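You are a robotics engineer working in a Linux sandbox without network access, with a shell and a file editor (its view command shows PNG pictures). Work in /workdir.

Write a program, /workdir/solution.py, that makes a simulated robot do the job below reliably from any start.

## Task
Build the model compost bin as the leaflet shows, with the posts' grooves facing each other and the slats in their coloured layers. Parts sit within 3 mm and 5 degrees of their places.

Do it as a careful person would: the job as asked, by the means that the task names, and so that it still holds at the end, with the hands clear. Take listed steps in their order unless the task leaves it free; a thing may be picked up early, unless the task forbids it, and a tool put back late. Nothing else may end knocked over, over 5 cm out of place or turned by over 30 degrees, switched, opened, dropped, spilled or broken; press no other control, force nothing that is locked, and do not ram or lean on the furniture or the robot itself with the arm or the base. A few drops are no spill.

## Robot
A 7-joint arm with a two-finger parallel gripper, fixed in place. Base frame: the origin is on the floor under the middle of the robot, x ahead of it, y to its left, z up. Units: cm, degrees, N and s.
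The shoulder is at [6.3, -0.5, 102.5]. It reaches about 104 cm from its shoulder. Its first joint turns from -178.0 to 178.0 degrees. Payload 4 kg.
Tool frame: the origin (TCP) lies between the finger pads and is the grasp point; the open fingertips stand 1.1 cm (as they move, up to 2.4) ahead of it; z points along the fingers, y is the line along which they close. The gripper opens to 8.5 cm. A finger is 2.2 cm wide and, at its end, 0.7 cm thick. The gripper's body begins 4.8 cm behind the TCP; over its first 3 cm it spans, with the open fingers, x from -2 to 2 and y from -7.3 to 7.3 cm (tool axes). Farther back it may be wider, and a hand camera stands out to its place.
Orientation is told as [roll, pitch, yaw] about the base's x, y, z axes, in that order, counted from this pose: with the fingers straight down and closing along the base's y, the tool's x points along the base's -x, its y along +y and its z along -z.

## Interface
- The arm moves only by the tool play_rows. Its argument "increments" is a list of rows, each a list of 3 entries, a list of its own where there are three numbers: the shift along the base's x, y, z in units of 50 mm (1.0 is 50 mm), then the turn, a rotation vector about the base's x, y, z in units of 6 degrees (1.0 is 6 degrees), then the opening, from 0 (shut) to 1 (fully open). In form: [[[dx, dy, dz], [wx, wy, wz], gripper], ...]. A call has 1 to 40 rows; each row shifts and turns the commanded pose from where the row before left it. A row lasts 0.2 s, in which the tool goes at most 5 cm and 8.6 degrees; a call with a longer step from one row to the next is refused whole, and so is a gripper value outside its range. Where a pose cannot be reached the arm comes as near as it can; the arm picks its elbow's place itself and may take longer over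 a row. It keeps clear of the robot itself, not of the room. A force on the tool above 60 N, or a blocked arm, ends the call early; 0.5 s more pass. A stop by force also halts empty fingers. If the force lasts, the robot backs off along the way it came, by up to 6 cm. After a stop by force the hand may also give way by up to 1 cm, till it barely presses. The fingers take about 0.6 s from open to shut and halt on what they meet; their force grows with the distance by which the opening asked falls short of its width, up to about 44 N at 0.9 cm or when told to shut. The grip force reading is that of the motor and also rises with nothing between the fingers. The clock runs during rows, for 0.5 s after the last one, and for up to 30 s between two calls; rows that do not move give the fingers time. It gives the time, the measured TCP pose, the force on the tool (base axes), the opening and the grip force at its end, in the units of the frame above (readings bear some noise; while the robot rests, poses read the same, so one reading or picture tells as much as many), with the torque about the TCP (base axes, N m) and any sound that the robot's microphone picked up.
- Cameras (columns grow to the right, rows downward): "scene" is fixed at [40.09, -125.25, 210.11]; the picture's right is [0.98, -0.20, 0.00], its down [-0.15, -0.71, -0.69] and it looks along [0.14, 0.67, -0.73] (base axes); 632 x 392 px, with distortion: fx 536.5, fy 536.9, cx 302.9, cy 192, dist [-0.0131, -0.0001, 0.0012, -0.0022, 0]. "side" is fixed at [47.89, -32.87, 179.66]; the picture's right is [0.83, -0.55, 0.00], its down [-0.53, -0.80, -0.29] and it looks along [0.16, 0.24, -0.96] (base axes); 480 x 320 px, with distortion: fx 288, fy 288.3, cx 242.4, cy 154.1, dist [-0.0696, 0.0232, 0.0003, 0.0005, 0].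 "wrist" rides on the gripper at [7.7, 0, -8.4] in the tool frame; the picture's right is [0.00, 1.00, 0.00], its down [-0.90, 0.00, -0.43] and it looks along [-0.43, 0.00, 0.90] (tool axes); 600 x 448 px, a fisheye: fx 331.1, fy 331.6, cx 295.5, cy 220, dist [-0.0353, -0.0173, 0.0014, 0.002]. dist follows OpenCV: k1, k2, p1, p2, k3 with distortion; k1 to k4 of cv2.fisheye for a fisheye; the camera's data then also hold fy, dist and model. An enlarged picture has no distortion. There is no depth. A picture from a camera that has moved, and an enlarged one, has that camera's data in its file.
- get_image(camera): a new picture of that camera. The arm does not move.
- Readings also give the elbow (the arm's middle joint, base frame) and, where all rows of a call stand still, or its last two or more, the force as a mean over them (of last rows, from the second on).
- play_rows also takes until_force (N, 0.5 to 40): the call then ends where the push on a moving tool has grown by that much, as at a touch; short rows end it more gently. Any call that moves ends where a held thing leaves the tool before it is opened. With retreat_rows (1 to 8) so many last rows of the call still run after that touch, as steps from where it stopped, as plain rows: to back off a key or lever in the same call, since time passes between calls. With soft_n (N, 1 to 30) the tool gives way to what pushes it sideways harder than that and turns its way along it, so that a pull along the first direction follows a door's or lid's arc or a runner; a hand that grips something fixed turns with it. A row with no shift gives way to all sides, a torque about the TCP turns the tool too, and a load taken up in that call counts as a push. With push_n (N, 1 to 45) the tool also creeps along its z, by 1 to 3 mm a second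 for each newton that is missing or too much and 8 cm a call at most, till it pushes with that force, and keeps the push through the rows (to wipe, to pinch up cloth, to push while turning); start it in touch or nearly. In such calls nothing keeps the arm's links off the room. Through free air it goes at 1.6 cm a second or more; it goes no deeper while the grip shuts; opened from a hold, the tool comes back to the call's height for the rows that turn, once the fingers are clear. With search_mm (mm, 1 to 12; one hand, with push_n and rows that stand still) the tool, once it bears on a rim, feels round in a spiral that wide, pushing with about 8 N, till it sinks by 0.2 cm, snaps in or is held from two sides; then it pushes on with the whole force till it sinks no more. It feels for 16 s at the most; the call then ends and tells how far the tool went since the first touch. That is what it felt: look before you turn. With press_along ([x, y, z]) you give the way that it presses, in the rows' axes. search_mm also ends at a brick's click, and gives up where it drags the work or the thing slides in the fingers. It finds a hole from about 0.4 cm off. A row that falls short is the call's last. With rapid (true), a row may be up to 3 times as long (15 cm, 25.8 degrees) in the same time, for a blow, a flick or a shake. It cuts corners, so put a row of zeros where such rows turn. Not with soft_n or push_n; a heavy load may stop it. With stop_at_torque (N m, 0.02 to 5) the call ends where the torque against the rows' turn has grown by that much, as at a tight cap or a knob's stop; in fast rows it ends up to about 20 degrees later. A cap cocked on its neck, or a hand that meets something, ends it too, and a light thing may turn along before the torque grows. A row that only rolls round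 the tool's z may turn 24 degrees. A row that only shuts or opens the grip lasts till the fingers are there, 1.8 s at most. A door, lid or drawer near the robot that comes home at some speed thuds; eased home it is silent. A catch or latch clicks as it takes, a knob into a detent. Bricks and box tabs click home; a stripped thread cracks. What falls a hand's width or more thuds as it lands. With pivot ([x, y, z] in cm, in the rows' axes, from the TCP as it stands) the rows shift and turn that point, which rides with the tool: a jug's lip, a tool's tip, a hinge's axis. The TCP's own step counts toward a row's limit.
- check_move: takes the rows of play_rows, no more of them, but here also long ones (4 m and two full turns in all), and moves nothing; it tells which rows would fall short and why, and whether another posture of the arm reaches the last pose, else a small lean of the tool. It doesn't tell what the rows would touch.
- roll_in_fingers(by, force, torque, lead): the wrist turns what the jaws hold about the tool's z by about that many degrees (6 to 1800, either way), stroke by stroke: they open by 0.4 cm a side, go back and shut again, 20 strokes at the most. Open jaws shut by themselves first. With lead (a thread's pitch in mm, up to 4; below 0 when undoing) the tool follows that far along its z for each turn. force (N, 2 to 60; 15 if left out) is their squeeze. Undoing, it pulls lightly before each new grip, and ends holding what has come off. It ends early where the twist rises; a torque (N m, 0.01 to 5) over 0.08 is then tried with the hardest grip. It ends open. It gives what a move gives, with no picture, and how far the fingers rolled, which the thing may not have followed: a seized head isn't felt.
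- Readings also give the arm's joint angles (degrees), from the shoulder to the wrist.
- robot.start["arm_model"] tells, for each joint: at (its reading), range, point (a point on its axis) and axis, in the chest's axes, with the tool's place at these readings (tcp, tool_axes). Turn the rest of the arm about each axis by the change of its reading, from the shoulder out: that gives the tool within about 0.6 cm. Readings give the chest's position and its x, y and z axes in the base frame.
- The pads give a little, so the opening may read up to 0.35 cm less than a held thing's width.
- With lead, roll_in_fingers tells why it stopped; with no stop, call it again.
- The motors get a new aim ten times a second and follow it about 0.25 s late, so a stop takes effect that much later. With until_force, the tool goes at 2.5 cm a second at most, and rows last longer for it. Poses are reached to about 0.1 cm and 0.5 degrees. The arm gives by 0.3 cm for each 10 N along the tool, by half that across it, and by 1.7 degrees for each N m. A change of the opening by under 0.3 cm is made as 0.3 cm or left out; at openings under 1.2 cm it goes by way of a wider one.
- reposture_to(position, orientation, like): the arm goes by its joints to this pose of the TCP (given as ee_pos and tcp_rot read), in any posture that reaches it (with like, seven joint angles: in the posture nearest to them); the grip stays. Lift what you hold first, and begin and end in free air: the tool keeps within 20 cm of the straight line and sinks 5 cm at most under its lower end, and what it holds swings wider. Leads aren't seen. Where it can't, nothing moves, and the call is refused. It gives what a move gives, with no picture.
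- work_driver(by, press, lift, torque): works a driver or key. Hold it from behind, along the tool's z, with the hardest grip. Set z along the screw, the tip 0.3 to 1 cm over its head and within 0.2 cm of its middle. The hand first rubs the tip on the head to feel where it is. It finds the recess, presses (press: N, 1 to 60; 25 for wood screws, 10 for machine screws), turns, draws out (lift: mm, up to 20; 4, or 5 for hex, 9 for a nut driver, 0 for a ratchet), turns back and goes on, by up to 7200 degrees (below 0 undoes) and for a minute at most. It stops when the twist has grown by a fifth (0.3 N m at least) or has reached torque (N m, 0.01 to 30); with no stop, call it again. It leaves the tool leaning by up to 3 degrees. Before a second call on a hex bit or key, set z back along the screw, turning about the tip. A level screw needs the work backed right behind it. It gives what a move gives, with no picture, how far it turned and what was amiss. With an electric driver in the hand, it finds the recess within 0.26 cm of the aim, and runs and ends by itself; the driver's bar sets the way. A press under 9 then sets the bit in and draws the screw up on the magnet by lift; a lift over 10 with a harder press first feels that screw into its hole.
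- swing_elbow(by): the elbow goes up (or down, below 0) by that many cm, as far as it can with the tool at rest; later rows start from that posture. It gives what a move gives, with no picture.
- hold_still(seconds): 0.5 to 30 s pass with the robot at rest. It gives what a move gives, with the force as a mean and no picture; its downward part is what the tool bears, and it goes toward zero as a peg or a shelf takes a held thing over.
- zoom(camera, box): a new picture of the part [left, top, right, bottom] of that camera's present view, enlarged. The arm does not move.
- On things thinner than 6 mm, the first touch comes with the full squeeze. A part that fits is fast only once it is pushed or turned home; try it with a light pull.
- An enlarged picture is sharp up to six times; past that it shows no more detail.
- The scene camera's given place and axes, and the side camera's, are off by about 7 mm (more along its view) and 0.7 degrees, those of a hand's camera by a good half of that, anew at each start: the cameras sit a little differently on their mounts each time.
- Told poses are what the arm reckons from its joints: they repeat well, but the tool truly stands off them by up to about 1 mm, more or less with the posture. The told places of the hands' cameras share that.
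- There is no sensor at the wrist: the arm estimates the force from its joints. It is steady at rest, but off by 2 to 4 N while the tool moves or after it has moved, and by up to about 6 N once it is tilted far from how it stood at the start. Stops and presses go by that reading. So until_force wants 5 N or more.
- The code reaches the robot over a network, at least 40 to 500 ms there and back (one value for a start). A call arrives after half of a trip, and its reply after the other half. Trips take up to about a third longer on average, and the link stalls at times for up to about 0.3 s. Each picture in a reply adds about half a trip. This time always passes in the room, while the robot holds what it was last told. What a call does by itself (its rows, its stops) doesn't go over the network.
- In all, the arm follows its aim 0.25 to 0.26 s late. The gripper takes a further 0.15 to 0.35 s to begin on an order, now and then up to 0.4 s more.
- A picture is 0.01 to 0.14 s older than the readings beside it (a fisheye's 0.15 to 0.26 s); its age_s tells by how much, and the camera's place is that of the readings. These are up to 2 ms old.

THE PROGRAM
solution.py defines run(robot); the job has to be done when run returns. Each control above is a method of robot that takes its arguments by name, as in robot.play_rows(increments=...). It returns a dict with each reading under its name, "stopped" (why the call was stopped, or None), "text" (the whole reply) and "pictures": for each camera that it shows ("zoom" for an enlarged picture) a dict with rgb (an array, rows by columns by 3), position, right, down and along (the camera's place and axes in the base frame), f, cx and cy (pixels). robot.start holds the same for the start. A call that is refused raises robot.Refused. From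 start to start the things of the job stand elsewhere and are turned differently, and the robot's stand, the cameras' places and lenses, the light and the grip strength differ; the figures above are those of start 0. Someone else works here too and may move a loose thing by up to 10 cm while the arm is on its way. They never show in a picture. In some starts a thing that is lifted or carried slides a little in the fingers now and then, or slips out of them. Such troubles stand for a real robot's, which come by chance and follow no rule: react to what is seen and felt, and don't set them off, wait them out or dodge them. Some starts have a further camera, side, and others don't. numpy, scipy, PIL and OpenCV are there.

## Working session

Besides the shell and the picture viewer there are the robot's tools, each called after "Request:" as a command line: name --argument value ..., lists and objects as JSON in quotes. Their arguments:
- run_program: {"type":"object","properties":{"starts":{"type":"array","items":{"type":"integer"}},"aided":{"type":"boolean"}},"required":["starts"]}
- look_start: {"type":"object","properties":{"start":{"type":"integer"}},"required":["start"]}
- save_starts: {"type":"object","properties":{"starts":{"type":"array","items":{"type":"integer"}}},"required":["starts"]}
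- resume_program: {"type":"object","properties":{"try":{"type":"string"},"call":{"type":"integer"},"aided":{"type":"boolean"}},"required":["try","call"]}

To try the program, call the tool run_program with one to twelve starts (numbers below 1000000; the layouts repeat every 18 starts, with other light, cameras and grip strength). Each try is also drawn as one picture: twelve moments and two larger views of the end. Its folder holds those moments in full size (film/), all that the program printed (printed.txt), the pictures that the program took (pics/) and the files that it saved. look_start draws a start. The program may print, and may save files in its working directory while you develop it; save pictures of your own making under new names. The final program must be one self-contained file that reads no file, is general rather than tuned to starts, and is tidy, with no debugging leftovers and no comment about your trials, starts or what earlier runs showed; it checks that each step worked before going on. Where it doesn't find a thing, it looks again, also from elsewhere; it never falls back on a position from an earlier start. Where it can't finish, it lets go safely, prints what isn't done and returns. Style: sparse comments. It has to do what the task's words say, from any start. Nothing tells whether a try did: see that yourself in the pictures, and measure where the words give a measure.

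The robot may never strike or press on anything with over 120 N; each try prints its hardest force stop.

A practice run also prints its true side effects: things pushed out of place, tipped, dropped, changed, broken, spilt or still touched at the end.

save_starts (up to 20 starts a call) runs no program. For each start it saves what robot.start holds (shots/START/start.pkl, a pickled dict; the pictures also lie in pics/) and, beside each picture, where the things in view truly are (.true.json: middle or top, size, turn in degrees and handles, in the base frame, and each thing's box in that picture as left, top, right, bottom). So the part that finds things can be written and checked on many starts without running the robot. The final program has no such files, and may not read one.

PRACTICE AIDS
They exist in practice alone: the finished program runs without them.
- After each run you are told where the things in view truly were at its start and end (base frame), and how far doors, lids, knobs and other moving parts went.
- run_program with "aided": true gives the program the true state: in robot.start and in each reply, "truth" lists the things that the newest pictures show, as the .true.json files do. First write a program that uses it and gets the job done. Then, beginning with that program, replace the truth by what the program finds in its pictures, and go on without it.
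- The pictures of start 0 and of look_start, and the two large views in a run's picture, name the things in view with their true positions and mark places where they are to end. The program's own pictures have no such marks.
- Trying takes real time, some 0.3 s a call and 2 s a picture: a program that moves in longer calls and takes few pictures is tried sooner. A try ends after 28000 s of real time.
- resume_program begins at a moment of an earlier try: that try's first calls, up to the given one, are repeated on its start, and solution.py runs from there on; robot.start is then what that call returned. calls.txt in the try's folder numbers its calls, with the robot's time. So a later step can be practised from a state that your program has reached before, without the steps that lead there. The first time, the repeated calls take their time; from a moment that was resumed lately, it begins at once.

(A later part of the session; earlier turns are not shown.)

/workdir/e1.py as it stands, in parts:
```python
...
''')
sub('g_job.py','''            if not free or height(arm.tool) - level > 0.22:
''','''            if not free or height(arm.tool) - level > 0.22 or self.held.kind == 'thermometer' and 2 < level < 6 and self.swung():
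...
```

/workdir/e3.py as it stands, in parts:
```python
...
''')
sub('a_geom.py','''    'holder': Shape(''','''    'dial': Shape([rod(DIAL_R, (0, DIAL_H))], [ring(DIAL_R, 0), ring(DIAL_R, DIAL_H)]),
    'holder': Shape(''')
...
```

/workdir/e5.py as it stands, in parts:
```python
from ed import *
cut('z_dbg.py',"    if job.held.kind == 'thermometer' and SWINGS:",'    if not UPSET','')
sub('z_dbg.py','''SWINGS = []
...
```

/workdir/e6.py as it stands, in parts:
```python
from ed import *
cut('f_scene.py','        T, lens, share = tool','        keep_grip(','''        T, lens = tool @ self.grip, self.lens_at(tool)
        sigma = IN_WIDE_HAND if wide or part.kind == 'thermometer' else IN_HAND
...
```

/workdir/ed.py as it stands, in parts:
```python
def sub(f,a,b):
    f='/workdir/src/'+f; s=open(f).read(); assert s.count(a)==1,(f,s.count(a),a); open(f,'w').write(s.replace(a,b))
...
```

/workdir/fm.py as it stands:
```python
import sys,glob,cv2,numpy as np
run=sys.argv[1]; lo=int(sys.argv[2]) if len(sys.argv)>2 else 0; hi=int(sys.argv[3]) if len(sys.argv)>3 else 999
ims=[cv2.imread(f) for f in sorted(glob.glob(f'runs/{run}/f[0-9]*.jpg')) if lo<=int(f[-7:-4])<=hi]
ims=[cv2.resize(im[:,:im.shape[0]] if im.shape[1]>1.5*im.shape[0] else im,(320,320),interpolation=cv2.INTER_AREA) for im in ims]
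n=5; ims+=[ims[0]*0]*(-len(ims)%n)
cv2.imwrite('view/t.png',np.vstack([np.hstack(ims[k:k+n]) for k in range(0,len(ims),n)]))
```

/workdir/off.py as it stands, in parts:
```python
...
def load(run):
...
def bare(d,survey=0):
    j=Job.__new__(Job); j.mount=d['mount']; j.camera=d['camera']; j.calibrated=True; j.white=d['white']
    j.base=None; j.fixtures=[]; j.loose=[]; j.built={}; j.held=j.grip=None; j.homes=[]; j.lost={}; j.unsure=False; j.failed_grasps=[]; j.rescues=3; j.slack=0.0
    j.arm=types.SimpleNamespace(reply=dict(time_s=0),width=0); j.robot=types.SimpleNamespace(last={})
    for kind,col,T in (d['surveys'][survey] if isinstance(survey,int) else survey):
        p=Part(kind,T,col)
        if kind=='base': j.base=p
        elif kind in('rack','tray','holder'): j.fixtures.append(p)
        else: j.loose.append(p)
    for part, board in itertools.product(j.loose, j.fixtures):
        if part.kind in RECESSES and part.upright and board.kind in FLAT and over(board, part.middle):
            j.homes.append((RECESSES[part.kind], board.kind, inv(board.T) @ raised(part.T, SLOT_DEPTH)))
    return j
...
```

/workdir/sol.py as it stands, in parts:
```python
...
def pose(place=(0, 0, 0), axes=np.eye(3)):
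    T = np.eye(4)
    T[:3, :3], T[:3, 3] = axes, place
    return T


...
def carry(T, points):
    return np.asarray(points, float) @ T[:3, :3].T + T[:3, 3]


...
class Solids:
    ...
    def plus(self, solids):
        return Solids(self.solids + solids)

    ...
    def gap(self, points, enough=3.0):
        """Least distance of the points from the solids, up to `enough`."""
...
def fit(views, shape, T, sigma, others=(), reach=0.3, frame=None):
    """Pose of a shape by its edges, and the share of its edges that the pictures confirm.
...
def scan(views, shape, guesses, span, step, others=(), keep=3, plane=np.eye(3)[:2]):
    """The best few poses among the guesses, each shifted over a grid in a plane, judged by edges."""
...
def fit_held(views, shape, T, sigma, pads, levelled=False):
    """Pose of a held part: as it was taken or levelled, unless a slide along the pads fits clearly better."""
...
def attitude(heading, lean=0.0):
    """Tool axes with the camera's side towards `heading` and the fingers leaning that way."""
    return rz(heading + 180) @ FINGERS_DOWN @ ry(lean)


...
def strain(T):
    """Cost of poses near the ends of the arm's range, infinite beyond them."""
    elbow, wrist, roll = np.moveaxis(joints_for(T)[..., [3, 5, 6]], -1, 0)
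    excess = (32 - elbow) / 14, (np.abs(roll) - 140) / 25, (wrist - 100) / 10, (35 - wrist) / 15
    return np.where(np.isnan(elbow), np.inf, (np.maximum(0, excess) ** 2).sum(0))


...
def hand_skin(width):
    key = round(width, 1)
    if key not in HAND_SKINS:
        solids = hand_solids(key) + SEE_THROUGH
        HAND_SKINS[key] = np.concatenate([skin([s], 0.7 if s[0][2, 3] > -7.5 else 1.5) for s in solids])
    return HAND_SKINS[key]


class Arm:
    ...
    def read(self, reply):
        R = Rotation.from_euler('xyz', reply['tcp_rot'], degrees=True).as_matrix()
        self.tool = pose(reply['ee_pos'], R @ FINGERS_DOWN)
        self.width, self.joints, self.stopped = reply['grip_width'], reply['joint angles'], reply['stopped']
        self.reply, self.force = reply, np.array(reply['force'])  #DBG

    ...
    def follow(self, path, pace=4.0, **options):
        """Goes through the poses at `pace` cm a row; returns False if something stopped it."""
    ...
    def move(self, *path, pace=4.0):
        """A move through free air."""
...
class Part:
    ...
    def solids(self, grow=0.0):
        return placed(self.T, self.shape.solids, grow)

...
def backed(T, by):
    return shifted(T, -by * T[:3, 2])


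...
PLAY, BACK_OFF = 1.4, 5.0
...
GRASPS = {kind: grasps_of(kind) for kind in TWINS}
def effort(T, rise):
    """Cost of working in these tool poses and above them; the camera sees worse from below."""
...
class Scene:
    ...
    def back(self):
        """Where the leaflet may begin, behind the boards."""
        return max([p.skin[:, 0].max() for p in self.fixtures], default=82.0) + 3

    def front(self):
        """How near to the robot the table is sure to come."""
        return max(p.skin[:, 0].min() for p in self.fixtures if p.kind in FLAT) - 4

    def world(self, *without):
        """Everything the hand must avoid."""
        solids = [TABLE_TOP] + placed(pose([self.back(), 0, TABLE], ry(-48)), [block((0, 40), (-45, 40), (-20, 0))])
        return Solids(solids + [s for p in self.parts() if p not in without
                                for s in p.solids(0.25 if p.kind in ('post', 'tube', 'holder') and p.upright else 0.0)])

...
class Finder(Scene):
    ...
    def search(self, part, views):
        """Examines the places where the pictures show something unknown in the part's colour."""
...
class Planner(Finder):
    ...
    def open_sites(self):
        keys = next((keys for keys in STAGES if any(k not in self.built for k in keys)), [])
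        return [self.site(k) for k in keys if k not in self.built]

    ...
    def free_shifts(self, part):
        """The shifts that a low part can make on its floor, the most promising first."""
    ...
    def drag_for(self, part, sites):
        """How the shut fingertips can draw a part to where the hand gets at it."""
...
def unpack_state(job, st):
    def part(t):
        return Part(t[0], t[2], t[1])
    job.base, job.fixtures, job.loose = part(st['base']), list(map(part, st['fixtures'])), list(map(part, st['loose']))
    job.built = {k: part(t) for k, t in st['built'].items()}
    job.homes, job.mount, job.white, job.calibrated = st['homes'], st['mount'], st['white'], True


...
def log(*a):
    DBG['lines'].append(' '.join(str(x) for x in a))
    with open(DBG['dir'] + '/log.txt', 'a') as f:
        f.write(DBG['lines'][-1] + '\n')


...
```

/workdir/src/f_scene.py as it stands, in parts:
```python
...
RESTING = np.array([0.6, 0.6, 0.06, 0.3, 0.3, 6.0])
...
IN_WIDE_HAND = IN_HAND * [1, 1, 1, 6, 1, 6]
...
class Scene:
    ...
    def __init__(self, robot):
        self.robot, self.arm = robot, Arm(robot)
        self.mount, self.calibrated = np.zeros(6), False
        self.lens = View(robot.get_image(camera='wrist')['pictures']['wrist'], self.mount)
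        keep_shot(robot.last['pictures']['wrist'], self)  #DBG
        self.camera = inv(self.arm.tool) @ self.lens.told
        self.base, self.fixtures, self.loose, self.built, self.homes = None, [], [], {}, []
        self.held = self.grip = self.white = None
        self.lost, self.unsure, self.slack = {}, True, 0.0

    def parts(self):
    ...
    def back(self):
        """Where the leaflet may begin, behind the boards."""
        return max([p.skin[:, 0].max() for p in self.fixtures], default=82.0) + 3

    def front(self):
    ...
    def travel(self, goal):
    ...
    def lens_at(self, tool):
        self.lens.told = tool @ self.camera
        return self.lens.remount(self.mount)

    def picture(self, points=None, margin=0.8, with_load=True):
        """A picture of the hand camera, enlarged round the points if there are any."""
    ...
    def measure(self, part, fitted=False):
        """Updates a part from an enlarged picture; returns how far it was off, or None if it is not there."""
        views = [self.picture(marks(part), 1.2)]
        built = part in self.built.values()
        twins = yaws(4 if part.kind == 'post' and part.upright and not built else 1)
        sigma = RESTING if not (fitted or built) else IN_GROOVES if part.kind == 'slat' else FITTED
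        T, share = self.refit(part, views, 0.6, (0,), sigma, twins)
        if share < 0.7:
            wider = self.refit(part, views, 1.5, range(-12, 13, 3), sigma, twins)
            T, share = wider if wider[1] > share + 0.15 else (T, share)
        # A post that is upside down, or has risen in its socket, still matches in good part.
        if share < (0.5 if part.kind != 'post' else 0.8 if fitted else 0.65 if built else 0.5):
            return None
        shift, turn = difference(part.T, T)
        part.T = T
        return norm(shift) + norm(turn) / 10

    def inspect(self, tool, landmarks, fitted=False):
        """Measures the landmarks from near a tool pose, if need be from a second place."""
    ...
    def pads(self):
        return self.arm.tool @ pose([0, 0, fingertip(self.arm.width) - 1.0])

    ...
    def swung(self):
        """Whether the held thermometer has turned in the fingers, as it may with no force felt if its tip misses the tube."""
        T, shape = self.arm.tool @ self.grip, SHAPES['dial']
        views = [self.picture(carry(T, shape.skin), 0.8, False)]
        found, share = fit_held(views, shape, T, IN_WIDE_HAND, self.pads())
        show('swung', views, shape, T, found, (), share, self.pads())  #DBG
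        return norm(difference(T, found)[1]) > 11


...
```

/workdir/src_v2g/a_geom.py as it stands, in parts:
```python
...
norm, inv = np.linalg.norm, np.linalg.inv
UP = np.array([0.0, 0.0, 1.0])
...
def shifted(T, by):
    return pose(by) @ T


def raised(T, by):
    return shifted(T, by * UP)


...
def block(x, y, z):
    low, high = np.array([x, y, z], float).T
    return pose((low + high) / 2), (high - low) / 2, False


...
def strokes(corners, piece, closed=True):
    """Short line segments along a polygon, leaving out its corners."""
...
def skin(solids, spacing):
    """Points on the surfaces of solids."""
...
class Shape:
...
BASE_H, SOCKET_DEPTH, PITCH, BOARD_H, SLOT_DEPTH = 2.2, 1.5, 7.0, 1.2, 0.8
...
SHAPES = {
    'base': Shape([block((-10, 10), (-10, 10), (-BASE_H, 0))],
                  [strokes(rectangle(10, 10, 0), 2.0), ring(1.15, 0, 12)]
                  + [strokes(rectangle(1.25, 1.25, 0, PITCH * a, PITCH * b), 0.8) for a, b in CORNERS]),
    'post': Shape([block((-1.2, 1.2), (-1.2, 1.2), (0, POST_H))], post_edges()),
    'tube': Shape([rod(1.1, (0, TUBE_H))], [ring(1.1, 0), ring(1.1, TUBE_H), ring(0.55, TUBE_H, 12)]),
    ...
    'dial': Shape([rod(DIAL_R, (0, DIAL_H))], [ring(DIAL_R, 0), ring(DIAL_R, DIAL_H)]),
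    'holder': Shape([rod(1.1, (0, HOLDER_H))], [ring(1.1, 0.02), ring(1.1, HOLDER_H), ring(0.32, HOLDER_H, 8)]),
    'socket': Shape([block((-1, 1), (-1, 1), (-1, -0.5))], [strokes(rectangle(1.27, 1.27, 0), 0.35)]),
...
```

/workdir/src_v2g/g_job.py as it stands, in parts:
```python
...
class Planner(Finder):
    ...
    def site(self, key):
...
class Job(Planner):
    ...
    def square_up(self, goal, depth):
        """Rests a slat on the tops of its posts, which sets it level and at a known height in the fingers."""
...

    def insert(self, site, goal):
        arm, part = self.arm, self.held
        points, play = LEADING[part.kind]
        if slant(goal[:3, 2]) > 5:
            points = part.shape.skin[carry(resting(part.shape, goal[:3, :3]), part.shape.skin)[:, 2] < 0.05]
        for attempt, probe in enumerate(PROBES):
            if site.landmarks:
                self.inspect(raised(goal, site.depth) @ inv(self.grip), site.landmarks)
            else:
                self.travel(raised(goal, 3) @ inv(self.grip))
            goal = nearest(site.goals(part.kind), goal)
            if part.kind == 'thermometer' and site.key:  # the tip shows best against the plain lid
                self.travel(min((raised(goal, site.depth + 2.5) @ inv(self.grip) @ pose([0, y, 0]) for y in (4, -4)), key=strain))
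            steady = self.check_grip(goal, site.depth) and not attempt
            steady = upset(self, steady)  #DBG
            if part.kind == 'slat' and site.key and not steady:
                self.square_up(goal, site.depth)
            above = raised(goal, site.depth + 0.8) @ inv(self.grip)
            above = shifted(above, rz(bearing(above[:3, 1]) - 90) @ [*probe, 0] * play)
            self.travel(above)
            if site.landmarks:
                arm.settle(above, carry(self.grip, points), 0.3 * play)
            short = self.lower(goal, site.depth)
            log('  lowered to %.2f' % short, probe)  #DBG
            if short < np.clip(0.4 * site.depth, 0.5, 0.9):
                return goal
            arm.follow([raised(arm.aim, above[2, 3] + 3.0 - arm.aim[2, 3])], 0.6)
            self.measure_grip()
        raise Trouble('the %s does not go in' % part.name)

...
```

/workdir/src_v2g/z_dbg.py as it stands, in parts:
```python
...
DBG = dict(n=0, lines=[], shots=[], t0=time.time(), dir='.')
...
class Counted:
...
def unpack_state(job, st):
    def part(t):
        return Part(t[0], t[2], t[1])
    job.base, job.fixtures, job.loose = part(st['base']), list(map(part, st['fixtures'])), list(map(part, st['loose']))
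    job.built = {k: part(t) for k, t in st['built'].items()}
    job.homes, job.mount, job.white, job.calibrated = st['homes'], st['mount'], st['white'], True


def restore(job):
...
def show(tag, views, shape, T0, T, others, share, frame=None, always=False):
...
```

```bash
cd /workdir && n=$(grep -n "TROUBLE" runs/034_start115/log.txt | head -1 | cut -d: -f1); tail -n +$((n+17)) runs/034_start115/log.txt | grep -v "colour" | cut -c1-200 | head -36; echo; tail -22 runs/034_start110/log.txt | grep -v colour | cut -c1-200 | head -8
```

```text
   carry 21 heights 3.1 8.8 8.9
     tight 0.88 loose 0.88 [ 0.01  0.03  0.05 -2.29 -0.34 -0.33]
  [044] grip brown slat share 0.88 shot 67 [ 42.05 -32.39  78.35] 59.8 moved [ 0.01  0.03  0.04 -2.58 -0.11 -0.4 ]
    h -0.25 [ 0.08 -0.03  0.36  0.07  0.51 -0.21] [-0.1 -0.3  8.1] [0.21, 0.39, -0.02]
  lowered to 0.15 (0, 0)
   lump brown slat [ 40.69 -31.59  76.79] shots 67 70 (array([ 40.91, -31.64,  76.88]), array([-0.5 , -0.87,  0.01]))
  [045] examine brown slat share 1.00 shot 70 [ 39.51 -30.81  75.49] 60.4 moved [-0.01  0.02  0.18 -0.56 -0.95 -0.08]
   keep brown slat 1.00 gap -0.03 [ 40.9  -31.6   75.48] [ 0.49  0.87 -0.  ] [-0.87  0.49  0.  ] 
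== rest z90 [43.55  9.42] brown slat [ 40.9  -31.6   75.48] z90 cost 23.1 leans 60 -30 w 3.2 [-2.02 -1.97  1.6 ] t 733.6 real 982 call 330
   elbow [-83.8, 58.4, -29.4, 68.7, -24.4, 92.1, 126.5]
  [046] refit brown slat share 0.89 shot 71 [ 42.32 -32.31  75.51] 60.4 moved [ 0.04  0.08  0.02 -0.01  0.02  0.01]
  [047] refit brown slat share 0.93 shot 72 [ 42.33 -32.35  75.53] 60.4 moved [ 0.   -0.04  0.02  0.05 -0.01 -0.02]
  closed 3.2 38.8 [-2.7  0.2  2.1] [-0.09 -0.05 -0.19  0.27 -0.19  0.16]
   carry 32 heights 3.0 6.2 6.3
   off [-0.1  -0.06 -0.15] [ 0.17  0.2  -0.  ] [23.3, 40.9, 18.7, 88.2, -15.0, 83.6, 0.5]
  [048] refit slot share 1.00 shot 73 [43.51 11.   75.2 ] 90.2 moved [-0.04 -0.02  0.   -0.   -0.   -0.04]
     tight 0.73 loose 0.77 [ 0.36  0.    0.69 -0.24 -1.39 -0.02]
  [049] grip brown slat share 0.73 shot 74 [39.52  9.44 86.6 ] -86.9 moved [-0.08  0.   -0.03 -0.27 -0.18 -0.07]
   settled 0 0.021
   !! t 782.7 stopped in row 7: the force on the tool changed by as much as was asked; the commanded pose now lies on the row's line, as far along as the tool got []
    h -0.25 [0. 0. 0. 0. 0. 0.] [ 1.7  1.7 -0.4] [-0.57, 0.46, 0.29]
  lowered to 0.75 (0, 0)
     tight 0.65 loose 0.75 [ 0.59 -0.05  0.55 -0.92 -7.18  0.05]
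  [050] grip brown slat share 0.75 shot 75 [43.67  9.42 84.75] -172.5 moved [ 0.59 -0.05  0.55 -0.92 -7.18  0.05]
  [051] refit slot share 1.00 shot 76 [43.51 10.98 75.2 ] 90.2 moved [ 0.   -0.02  0.   -0.    0.    0.02]
     tight 0.71 loose 0.73 [-0.24  0.   -0.47  0.48  3.28 -0.01]
  [052] grip brown slat share 0.71 shot 77 [43.48  9.4  84.09] -140.5 moved [-0.   -0.   -0.   -0.04 -0.01 -0.06]
   settled 1 0.029
    h -0.25 [-0.02  0.06  0.38 -0.23  0.27  0.19] [ 0.  -0.1  9.2] [-0.31, 0.17, 0.1]
  lowered to 0.15 (0, 0)
   !! t 799.4 None ['heard: thud, thud']
   lump brown slat [43.51 10.98 76.79] shots 77 80 None
   elbow [-20.0, 25.4, 34.3, 60.1, -20.1, 89.9, 35.2]
  [053] refit base share 0.93 shot 86 [52.31 -9.01 76.19] 5.3 moved [-0.    0.01  0.   -0.   -0.    0.01]
   elbow [-22.5, 3.3, 29.1, 113.3, -8.9, 38.4, 15.1]
  (refit rack share 0.82) [51.01 19.02 75.19] 0.2

   lump brown slat [ 79.66 -10.06  75.6 ] shots 104 108 (array([ 79.31, -10.1 ,  76.64]), array([-0.  , -1.  , -0.01]))
  [069] examine brown slat share 0.89 shot 108 [ 81.26 -10.08  74.23] -90.1 moved [-0.02 -0.01  0.34  0.03  0.79 -0.  ]
   keep brown slat 0.89 gap -0.07 [ 79.66 -10.08  74.23] [-0. -1. -0.] [-1.  0.  0.] 
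TROUBLE Trouble('the hand cannot get at the brown slat') t 1067.8 call 445 [ 70.08 -21.92  87.68]
   lump brown slat [ 79.66 -10.08  75.6 ] shots 108 112 (array([ 79.31, -10.08,  76.65]), array([-0.  , -1.  , -0.01]))
  [070] examine brown slat share 0.89 shot 112 [ 81.27 -10.07  74.25] -90.1 moved [-0.02 -0.01  0.35  0.05  1.05  0.11]
   keep brown slat 0.89 gap -0.05 [ 79.67 -10.06  74.26] [-0. -1. -0.] [-1.  0.  0.] 
TROUBLE Trouble('the hand cannot get at the brown slat') t 1106.0 call 460 [ 70.08 -21.86  87.68]
```

View /workdir/runs/034_start110/film.png

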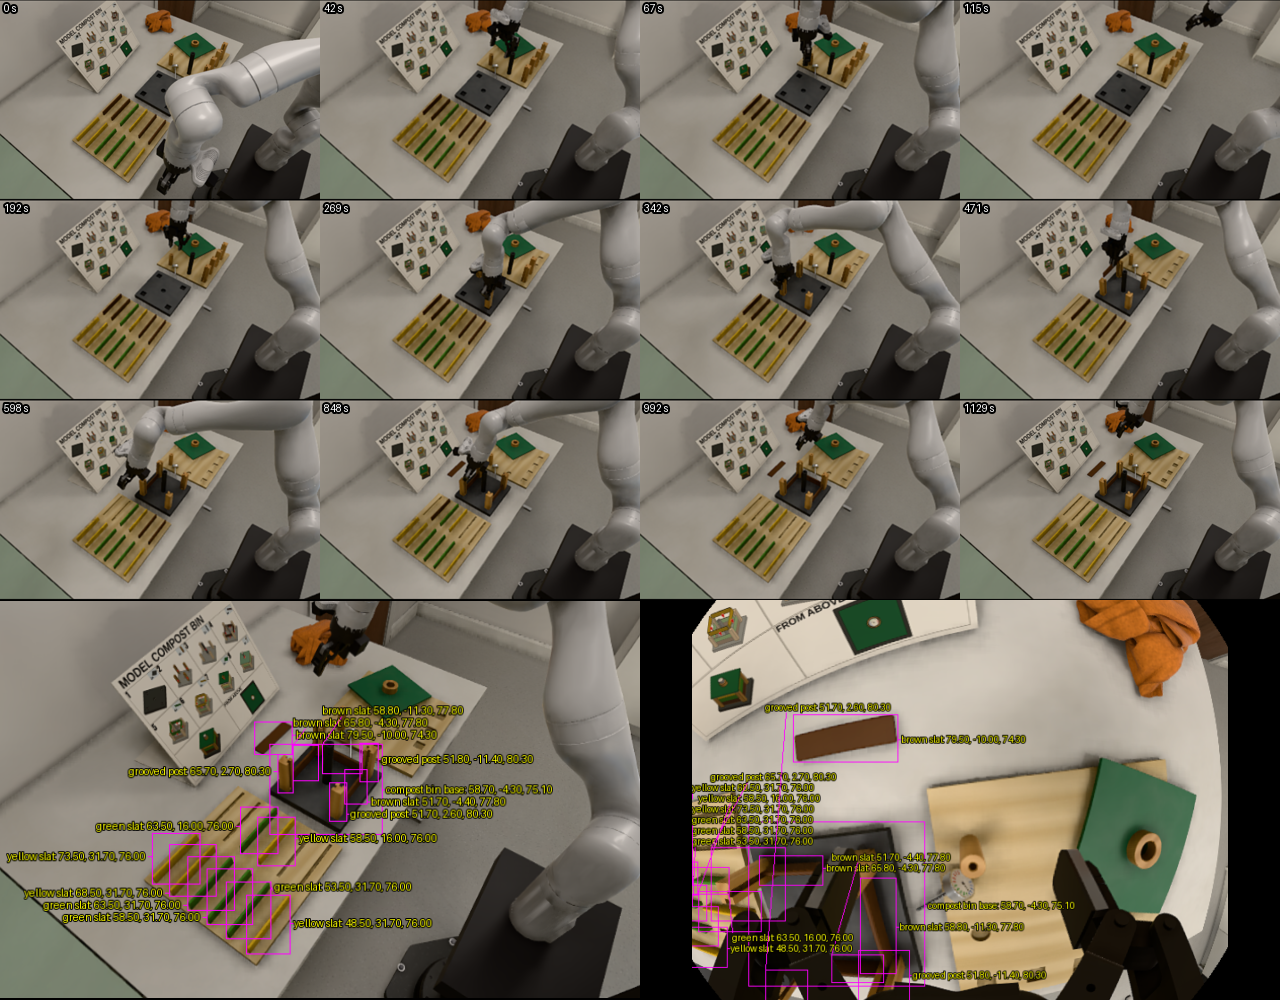

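```bash
cd /workdir && python fm.py 034_start115 43 52 && cat > t_110.py <<'EOF'
from off import *
sol.log=lambda *a:None
d=load('034_start110'); j=bare(d); unpack_state(j,d['states'][max(d['states'])]); j.arm.width=8.5
p=[p for p in j.loose if p.name=='brown slat'][0]; print(p.middle,'back',j.back(),'front',j.front())
g=GRASPS['slat']; T=p.T@g.G; e=effort(T,3.8); ok=np.isfinite(e); print('finite',ok.sum(),(ok&(g.width>3)).sum())
w=j.world(p).plus(p.solids())
for k in np.argsort(e+g.cost)[:12]:
    print('%.1f %.1f'%(e[k],g.cost[k]),g.width[k],T[k][:3,2],[round(w.gap(carry(backed(T[k],b),hand_skin(g.width[k]+PLAY))),2) for b in (0,2.5,5)])
print(len(j.free_shifts(p)),j.free_shifts(p)[:6])
t=time.time(); print(j.drag_for(p,j.open_sites()),time.time()-t)
for h in (0,90,180,-90):
  print(h,[round(float(strain(backed(pose(p.middle,attitude(h,l)),2.4))),1) for l in range(-60,61,10)])
EOF
python build.py --lib; python t_110.py
```

```text
2352 lines
[ 79.67 -10.06  74.26] back 79.13995476496319 front 42.13231830216205
finite 0 0
inf 2.6 0.6 [0.42 0.91 0.  ] [np.float64(-6.46), np.float64(-6.46), np.float64(-6.46)]
inf 2.9 0.6 [0.42 0.91 0.  ] [np.float64(-6.46), np.float64(-6.46), np.float64(-6.46)]
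inf 3.2 0.6 [0.42 0.91 0.  ] [np.float64(-6.46), np.float64(-6.46), np.float64(-6.46)]
inf 10.6 0.6 [0.42 0.91 0.  ] [np.float64(-6.46), np.float64(-6.46), np.float64(-6.46)]
inf 2.0 0.6 [0.42 0.91 0.  ] [np.float64(-6.46), np.float64(-6.46), np.float64(-6.46)]
inf 2.3 0.6 [0.42 0.91 0.  ] [np.float64(-6.46), np.float64(-6.46), np.float64(-6.46)]
inf 2.6 0.6 [0.42 0.91 0.  ] [np.float64(-6.46), np.float64(-6.46), np.float64(-6.46)]
inf 10.0 0.6 [0.42 0.91 0.  ] [np.float64(-6.46), np.float64(-6.46), np.float64(-6.46)]
inf 1.4 0.6 [0.42 0.91 0.  ] [np.float64(-6.46), np.float64(-6.46), np.float64(-6.46)]
inf 1.7 0.6 [0.42 0.91 0.  ] [np.float64(-6.46), np.float64(-6.46), np.float64(-6.46)]
inf 2.0 0.6 [0.42 0.91 0.  ] [np.float64(-6.46), np.float64(-6.46), np.float64(-6.46)]
inf 9.4 0.6 [0.42 0.91 0.  ] [np.float64(-6.46), np.float64(-6.46), np.float64(-6.46)]
0 []
None 0.5956099033355713
0 [inf, inf, inf, inf, inf, inf, inf, 0.0, 0.0, 1.5, inf, inf, inf]
90 [inf, inf, inf, inf, inf, inf, inf, inf, inf, inf, inf, inf, inf]
180 [inf, inf, inf, 1.8, 1.2, inf, inf, inf, inf, inf, inf, inf, inf]
-90 [inf, inf, inf, inf, inf, inf, inf, inf, inf, inf, inf, inf, inf]
```

View /workdir/view/t.png

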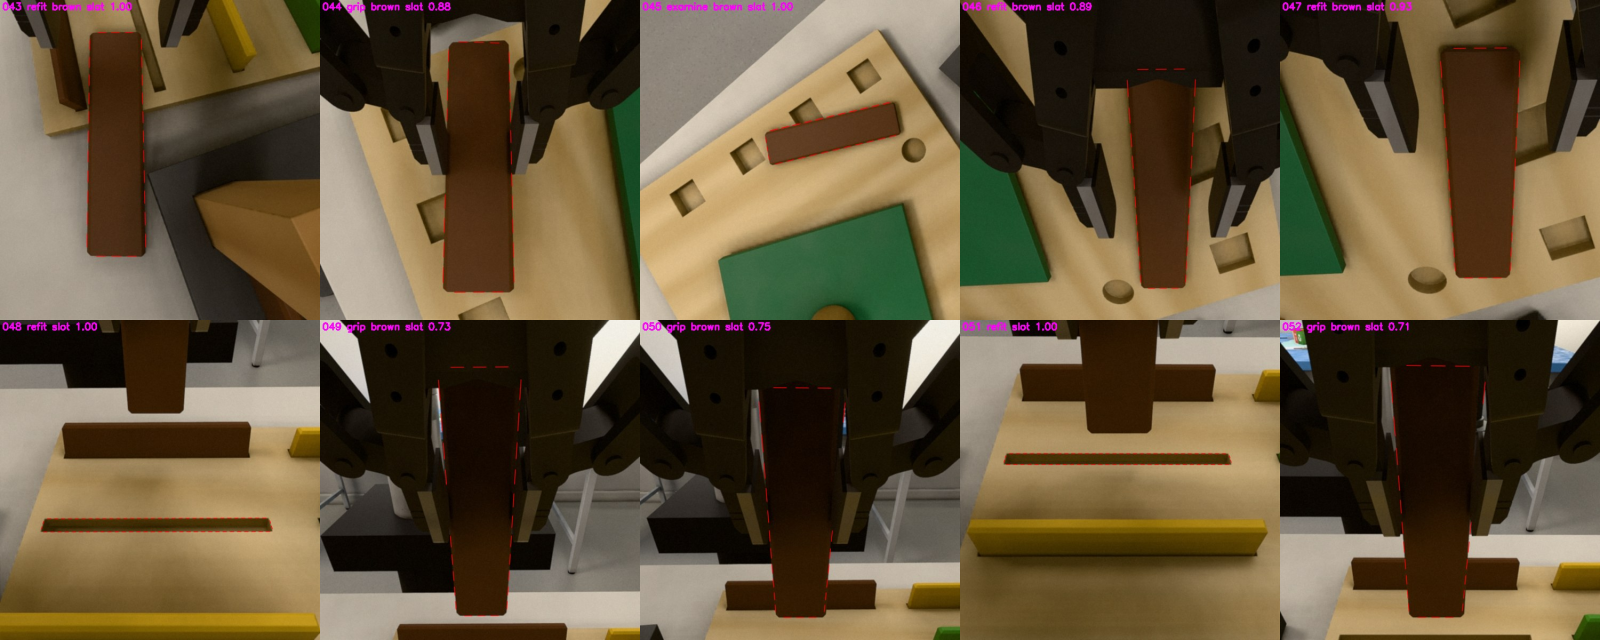

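```bash
cd /workdir && cat > st_end.py <<'EOF'
import glob,re
for f in sorted(glob.glob('runs/0[23][0-9]_*/log.txt')+glob.glob('runs/01[89]_*/log.txt')):
    L=open(f).read().splitlines()
    for i,l in enumerate(L):
        if l.startswith('== rest z90') and 'slat' in l and 'w 3.2' in l:
            blk=[]
            for m in L[i+1:]:
                if m.startswith('=='): break
                blk.append(m)
            if not any('refit slot' in m for m in blk): continue
            g=[re.search(r'share ([\d.]+).*moved \[(.*)\]',m) for m in blk if 'grip' in m and 'moved' in m]
            print(f.split('/')[1],re.search(r'(\w+) slat',l)[1],re.search(r'leans (\S+ \S+)',l)[1],'|',' ; '.join('%s %s'%(x[1],' '.join(x[2].split()[::2])) for x in g),'| low',[m.split()[2] for m in blk if 'lowered' in m],'THUD' if any('thud' in m for m in blk) else '',[re.findall(r'\[(.*?)\]',m)[1] for m in blk if 'keep' in m][:1])
EOF
python st_end.py; grep -n "" runs/034_start115/calls.txt | sed -n 338,362p
```

```text
018_start8 yellow 60 -30 | 0.76 -0.18 0.01 -0.17 ; 0.84 0.04 0.25 0.56 | low ['0.61', '0.38']  [' 0.99 -0.05 -0.11']
018_start8 yellow -39 45 | 1.00 0.07 -0. 0.26 | low ['-0.21']  ['-0. -0.  1.']
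019_start6 brown 65 -25 | 1.00 -0.12 0.01 -2.01 ; 1.00 0.02 0. 0.12 | low ['0.78', '-0.04']  ['-0. -0.  1.']
020_start39 green 60 -30 | 0.95 -0.15 -0.03 -0.19 | low ['0.05']  ['0.01 0.   1.  ']
020_start42 brown 55 -35 | 0.96 -0.16 0.02 0.06 | low ['0.12']  [' 0. -0.  1.']
020_start42 yellow 60 -30 | 0.92 -0.15 -0.03 0.1 | low ['0.11']  ['0. 0. 1.']
020_start42 yellow 60 -30 | 0.96 -0.16 0.09 -0.11 | low ['0.06']  ['0.08 0.01 1.  ']
025_start75 yellow 60 -30 | 0.77 -0.08 0.01 -0.1 ; 0.95 0.15 0.32 1.94 ; 0.77 -0.01 -0.03 -0.13 ; 0.92 0.07 0.08 -3.45 ; 0.88 -0.05 -0.12 -1.73 | low ['1.19', '0.55', '0.42']  ['1.   0.02 0.  ']
025_start75 yellow 60 -30 | 0.88 0.08 0.15 -1.94 ; 0.88 -0.16 -0.06 1.52 ; 0.88 0.03 0.02 -0.17 ; 0.89 0.14 -0.22 -0.31 ; 0.88 -0.2 0.08 1.96 ; 0.92 -0.1 0.37 4.15 ; 0.88 -0.01 -0.02 0.05 ; 0.92 0.19 0.34 3.79 ; 0.85 0.08 -0.15 -0.65 ; 0.96 0.04 0.29 4.08 ; 0.88 0.02 -0.05 -0.16 ; 0.92 0.2 -0.01 -3.68 ; 0.88 0.1 -0.15 -0.28 | low ['0.68', '0.52', '1.00', '1.15', '1.03', '0.66', '-0.01']  ['-0.08 -0.    1.  ']
025_start75 yellow 45 -45 | 0.94 -0.23 -0.12 -0.71 | low ['0.39']  ['-0.19 -0.    0.98']
025_start75 yellow -9 -20 | 0.83 -0.13 0.28 0.8 | low ['0.40']  ['1.   0.04 0.  ']
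025_start75 yellow 60 -30 | 0.85 0.02 0.1 -1.42 ; 0.85 0.06 -0.16 3.87 ; 0.88 0.15 -0.08 -1.43 | low ['0.69', '-0.22']  [' 0.19 -0.    0.98']
025_start75 yellow 9 20 | 0.92 0.05 -0.02 -0.64 ; 0.92 0.15 0.28 2.07 ; 0.87 0.02 -0.04 -0.17 | low ['1.12', '-0.14']  ['-0. -0.  1.']
034_start109 yellow 60 -30 | 0.83 -0.14 0.03 -0.03 ; 0.88 -0.01 0.04 0.08 ; 0.88 -0. 0.01 0.02 | low ['0.81', '-0.01']  [' 0. -0.  1.']
034_start111 yellow 55 -35 | 0.84 -0.09 0.03 0.12 | low ['0.09']  [' 0. -0.  1.']
034_start113 brown 50 -40 | 0.92 -0.14 -0.02 0.12 | low ['0.18']  [' 0.   -0.01  1.  ']
034_start115 brown 60 -30 | 0.73 -0.08 -0.03 -0.18 ; 0.75 0.59 0.55 -7.18 ; 0.71 -0. -0. -0.01 | low ['0.75', '0.15'] THUD []
338:338 759.5 s play_rows
339:339 762.2 s play_rows
340:340 764.9 s play_rows
341:341 774.2 s play_rows
342:342 775.3 s play_rows
343:343 776.6 s play_rows
344:344 777.9 s play_rows
345:345 778.0 s zoom
346:346 778.4 s zoom
347:347 780.6 s play_rows
348:348 782.7 s play_rows
349:349 785.2 s play_rows
350:350 785.4 s zoom
351:351 787.7 s play_rows
352:352 787.8 s zoom
353:353 788.2 s zoom
354:354 790.2 s play_rows
355:355 791.9 s play_rows
356:356 794.4 s play_rows
357:357 795.8 s play_rows
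358:358 797.7 s play_rows
359:359 799.4 s play_rows
360:360 801.5 s play_rows
361:361 804.6 s play_rows
362:362 805.9 s play_rows
```

```bash
cd /workdir && cat > e7.py <<'EOF'
from ed import *
sub('a_geom.py','''    'holder': Shape(''','''    'foot': Shape([block((-1.58, 1.58), (-0.3, 0.3), (0, 4))],
                  [strokes([[-1.58, y, 1.5], [-1.58, y, 0], [1.58, y, 0], [1.58, y, 1.5]], 0.3, False) for y in (-0.3, 0.3)]),
    'holder': Shape(''')
sub('g_job.py','''    def insert(self, site, goal):''','''    def touch_down(self, slot, goal):
        """Stands a slat on end beside a slot: with its height known, a picture tells just where its foot is."""
        arm, shape = self.arm, SHAPES['foot']
        near_side = np.sign(carry(inv(slot.T), self.lens_at(goal @ inv(self.grip)).eye)[1]) * slot.T[:3, 1]
        self.travel(shifted(goal, (SLOT_DEPTH + 1.5) * UP + 1.5 * near_side) @ inv(self.grip))
        arm.follow([raised(arm.aim, -3.0)], 0.3, until_force=10)
        foot = carry(arm.tool @ self.grip @ inv(goal), raised(slot.T, -SLOT_DEPTH)[:3, 3])
        T = pose([*foot[:2], slot.T[2, 3]], slot.T[:3, :3])
        views = [self.picture(carry(T, shape.skin), 0.8, False)]
        found, share = fit(views, shape, scan(views, shape, [T], 1.2, 0.06)[0], RESTING * [1, 1, 0, 0, 0, 0.3], (), 0.15)
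        show('foot', views, shape, pose(foot, T[:3, :3]), found, (), share)  #DBG
        self.grip = inv(arm.tool) @ shifted(arm.tool @ self.grip, (found if share > 0.6 else T)[:3, 3] - foot)
        arm.move(raised(arm.aim, 1.0), pace=1.5)

    def insert(self, site, goal):''')
sub('g_job.py','''                self.square_up(goal, site.depth)
''','''                self.square_up(goal, site.depth)
            elif part.kind == 'slat' and site.landmarks and arm.width > 2.7:
                self.touch_down(site.landmarks[0], goal)
''')
sub('f_scene.py','''        """Where the leaflet may begin, behind the boards."""
        return max([p.skin[:, 0].max() for p in self.fixtures], default=82.0) + 3
''','''        """Where the leaflet may begin: behind the boards, and behind any place where a part has lain."""
        return max(max([p.skin[:, 0].max() for p in self.fixtures], default=82.0) + 3, self.farthest + 1)
''')
sub('f_scene.py','''        self.lost, self.unsure, self.slack = {}, True, 0.0
''','''        self.lost, self.unsure, self.slack, self.farthest = {}, True, 0.0, 0.0
''')
sub('f_scene.py','''        part.T = T
        self.loose.append(part)
''','''        part.T = T
        self.farthest = max(self.farthest, part.skin[:, 0].max())
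        self.loose.append(part)
''')
sub('f_scene.py','''        found, share = fit_held(views, shape, T, IN_WIDE_HAND, self.pads())
        show('swung', views, shape, T, found, (), share, self.pads())  #DBG
''','''        found = fit_held(views, shape, T, IN_WIDE_HAND, self.pads())[0]
        show('swung', views, shape, T, found, (), 0, self.pads())  #DBG
''')
sub('z_dbg.py','''st['white'], True
''','''st['white'], True
    job.farthest = max([p.skin[:, 0].max() for p in job.loose], default=0)
''')
sub('../off.py','j.slack=0.0','j.slack=0.0; j.farthest=0.0')
EOF
python e7.py; python build.py --resume 034_start115 330 --stop 9; python t_110.py | tail -7
```

```text
state of call 330 built 7
2372 lines
       [  0.25,  -0.97,   0.04, -10.17],
       [  0.17,   0.  ,  -0.98,  77.11],
       [  0.  ,   0.  ,   0.  ,   1.  ]]), shift=array([-2.,  0.,  0.])) 9.737865686416626
0 [inf, inf, inf, inf, inf, inf, inf, 0.0, 0.0, 1.5, inf, inf, inf]
90 [inf, inf, inf, inf, inf, inf, inf, inf, inf, inf, inf, inf, inf]
180 [inf, inf, inf, 1.8, 1.2, inf, inf, inf, inf, inf, inf, inf, inf]
-90 [inf, inf, inf, inf, inf, inf, inf, inf, inf, inf, inf, inf, inf]
```

Request:
resume_program --try "034_start115" --call 330

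```text
start 115: the program ran to its end; ended at 968 s after 112 calls; force stops 0; side effects: none; picture: runs/035_start115/film.png
truly, at the start (base frame, cm): compost bin base middle [52.3, -9.0, 75.1], turned -175.0 degrees; brown slat middle [58.5, 11.0, 76.0], turned -90.0 degrees; brown slat middle [63.5, 11.0, 76.0], turned -90.0 degrees; brown slat middle [38.5, 11.0, 76.0], turned -90.0 degrees; brown slat middle [43.5, 11.0, 76.0], turned -90.0 degrees; green slat middle [43.5, 26.7, 76.0], turned -90.0 degrees; green slat middle [48.5, 26.7, 76.0], turned -90.0 degrees; green slat middle [53.5, 26.7, 76.0], turned -90.0 degrees; green slat middle [53.5, 11.0, 76.0], turned -90.0 degrees; yellow slat middle [38.5, 26.7, 76.0], turned -90.0 degrees; yellow slat middle [63.5, 26.7, 76.0], turned -90.0 degrees; yellow slat middle [48.5, 11.0, 76.0], turned -90.0 degrees; yellow slat middle [58.5, 26.7, 76.0], turned -90.0 degrees; grooved post middle [38.7, -25.9, 79.9], turned -8.0 degrees; grooved post middle [37.7, -32.6, 79.9], turned -98.0 degrees; grooved post middle [36.8, -39.3, 79.9], turned 172.0 degrees
truly, at the end (base frame, cm): compost bin base middle [52.3, -9.0, 75.1], turned -175.0 degrees; brown slat middle [59.3, -8.4, 77.8], turned -85.0 degrees; brown slat middle [45.4, -9.7, 77.8], turned 95.0 degrees; brown slat middle [51.7, -2.1, 77.8], turned -175.0 degrees; brown slat middle [53.0, -16.0, 77.8], turned 5.0 degrees; green slat middle [43.3, 26.7, 76.0], turned -90.0 degrees; green slat middle [48.3, 26.7, 76.0], turned -90.0 degrees; green slat middle [53.3, 26.7, 76.0], turned -90.0 degrees; green slat middle [53.3, 11.0, 76.0], turned -90.0 degrees; yellow slat middle [38.3, 26.7, 76.0], turned -90.0 degrees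; yellow slat middle [63.3, 26.6, 76.0], turned -90.0 degrees; yellow slat middle [48.2, 11.0, 76.0], turned -90.0 degrees; yellow slat middle [58.3, 26.6, 76.0], turned -90.0 degrees; grooved post middle [44.7, -2.7, 80.3], turned -85.0 degrees; grooved post middle [59.9, -15.3, 80.3], turned 95.0 degrees; grooved post middle [46.0, -16.7, 80.3], turned 5.0 degrees
built 9 real 162 s waiting 140 sim 968.2 pics 22
Not done (no headway): green slat, green slat, green slat, green slat, yellow slat, yellow slat, yellow slat, yellow slat, lid, thermometer
```

```bash
cd /workdir && r=$(ls runs | tail -1); grep -v "by tip\|colour\|    h [1-9]" runs/$r/log.txt | cut -c1-200 | head -40; python fm.py $r 1 10
```

```text
== rest z90 [43.55  9.42] brown slat [ 40.9  -31.6   75.48] z90 cost 23.1 leans 60 -30 w 3.2 [-2.02 -1.97  1.6 ] t 733.8 real 10 call 1
   elbow [-84.0, 58.1, -29.6, 69.2, -24.7, 91.5, 126.9]
  [001] refit brown slat share 0.89 shot 2 [ 42.35 -32.32  75.51] 60.4 moved [ 0.06  0.07  0.03 -0.    0.02  0.01]
  [002] refit brown slat share 0.89 shot 3 [ 42.32 -32.33  75.52] 60.4 moved [-0.03 -0.02  0.01 -0.01  0.01 -0.03]
  closed 3.2 38.1 [0.3 1.1 0.9] [-0.03 -0.04 -0.15  0.15 -0.18 -0.03]
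   carry 32 heights 3.0 6.2 6.3
  [003] refit slot share 0.97 shot 4 [43.54 11.   75.2 ] 90.2 moved [-0.01 -0.01  0.   -0.   -0.   -0.05]
     tight 0.73 loose 0.81 [ 0.38  0.    0.68  0.01 -1.46 -0.23]
  [004] grip brown slat share 0.81 shot 5 [39.47  9.39 85.66] -177.4 moved [ 0.38  0.    0.68  0.01 -1.46 -0.23]
   off [-0.07 -0.03 -0.17] [ 0.03 -0.24 -0.11] [20.8, 47.7, 17.8, 78.6, -15.6, 84.4, 0.1]
   !! t 784.0 stopped in row 12: the force on the tool changed by as much as was asked; the commanded pose now lies on the row's line, as far along as the tool got []
  [005] foot share 1.00 shot 6 [45.19 10.91 75.2 ] 91.2 moved [0.13 0.01 0.9  0.   0.   1.02]
   settled 2 0.038
    h -0.25 [ 0.03 -0.02  0.23  0.03  0.06 -0.11] [2.8 2.2 2.3] [-0.5, 0.63, 0.36]
  lowered to -0.01 (0, 0)
   lump brown slat [43.54 11.   76.79] shots 6 9 (array([43.57, 11.24, 81.53]), array([-0.01,  0.07,  1.  ]))
  [006] examine brown slat share 0.77 shot 9 [43.59 12.58 80.67] 84.5 moved [ 0.06 -0.07  0.05 -0.01 -0.02 -1.18]
   keep brown slat 0.77 gap -0.50 [43.62 10.98 80.67] [0. 0. 1.] [ 0.02 -1.    0.  ] 
== ('slat', 0, 0) brown slat [43.62 10.98 80.67] z90 cost 6.9 leans 70 -20 w 0.6 [ 0.99 -0.   -0.83] t 812.7 real 58 call 38
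   elbow [78.4, 69.8, 60.3, 74.3, 5.6, 95.1, -114.2]
  [007] refit brown slat share 0.86 shot 10 [43.51 12.47 80.67] 46.3 moved [-0.08 -0.1  -0.    0.02  0.07 -1.72]
  closed 0.61 37.7 [ 3.4 -1.5  0.4] [-0.02  0.11  0.05  0.08 -0.08 -0.05]
   carry 35 heights 3.0 7.8 19.8
  [008] refit post share 0.96 shot 11 [ 45.91 -16.67  74.73] 5.3 moved [-0.16 -0.03 -0.    0.13  0.02  0.25]
  [009] refit post share 0.91 shot 12 [ 59.84 -15.29  74.64] 95.8 moved [-0.06  0.11  0.02 -0.14  0.12  0.11]
     tight 0.75 loose 0.75 [-0.03 -0.    0.01  0.04 -0.47 -0.05]
  [010] grip brown slat share 0.75 shot 13 [ 53.17 -19.43  97.02] 4.8 moved [-0.02 -0.   -0.03  0.04 -0.2  -0.05]
   !! t 861.0 stopped in row 10: the force on the tool changed by as much as was asked; the commanded pose now lies on the row's line, as far along as the tool got []
   squared [ 0.02  0.05 -0.04] [ 1.9  1.5 -0.4]
  [011] grip brown slat share 0.78 shot 14 [ 52.85 -16.65  91.02] 5.8 moved [ 0.03  0.01  0.03 -0.14  0.07 -0.15]
   off [-0.15  0.07  0.01] [-0.06 -0.18  0.19] [-17.3, 47.2, -6.6, 64.3, 11.0, 87.8, 15.5]
   settled 2 0.034
    h -0.25 [ 0.09 -0.03  0.17  0.29  0.05 -0.26] [-0.8  1.4  4.9] [-0.36, 0.14, 0.22]
  lowered to -0.06 (0, 0)
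  [012] refit brown slat share 0.96 shot 15 [ 52.57 -16.    79.17] 5.6 moved [-0.3  -0.01 -0.21  0.17  0.04 -0.05]
  adopted ('slat', 0, 0) 0.22 [-0.3  -0.01 -0.21  0.17  0.04 -0.05]
== ('slat', 2, 0) brown slat [38.52 10.99 75.97] z0 cost 2.0 leans -15 -15 w 0.6 [ 1.37 -0.    4.07] t 892.7 real 111 call 73
   off [ 0.01 -0.08 -0.15] [ 0.01  0.01 -0.5 ] [2.5, 21.9, -29.1, 104.8, 25.6, 66.2, 46.7]
   elbow [2.5, 21.9, -29.2, 104.6, 25.7, 66.3, 47.1]
  [013] refit brown slat share 0.58 shot 16 [37.97 11.1  74.36] 90.2 moved [-0.55  0.11 -0.02  0.03 -0.01 -0.15]
```

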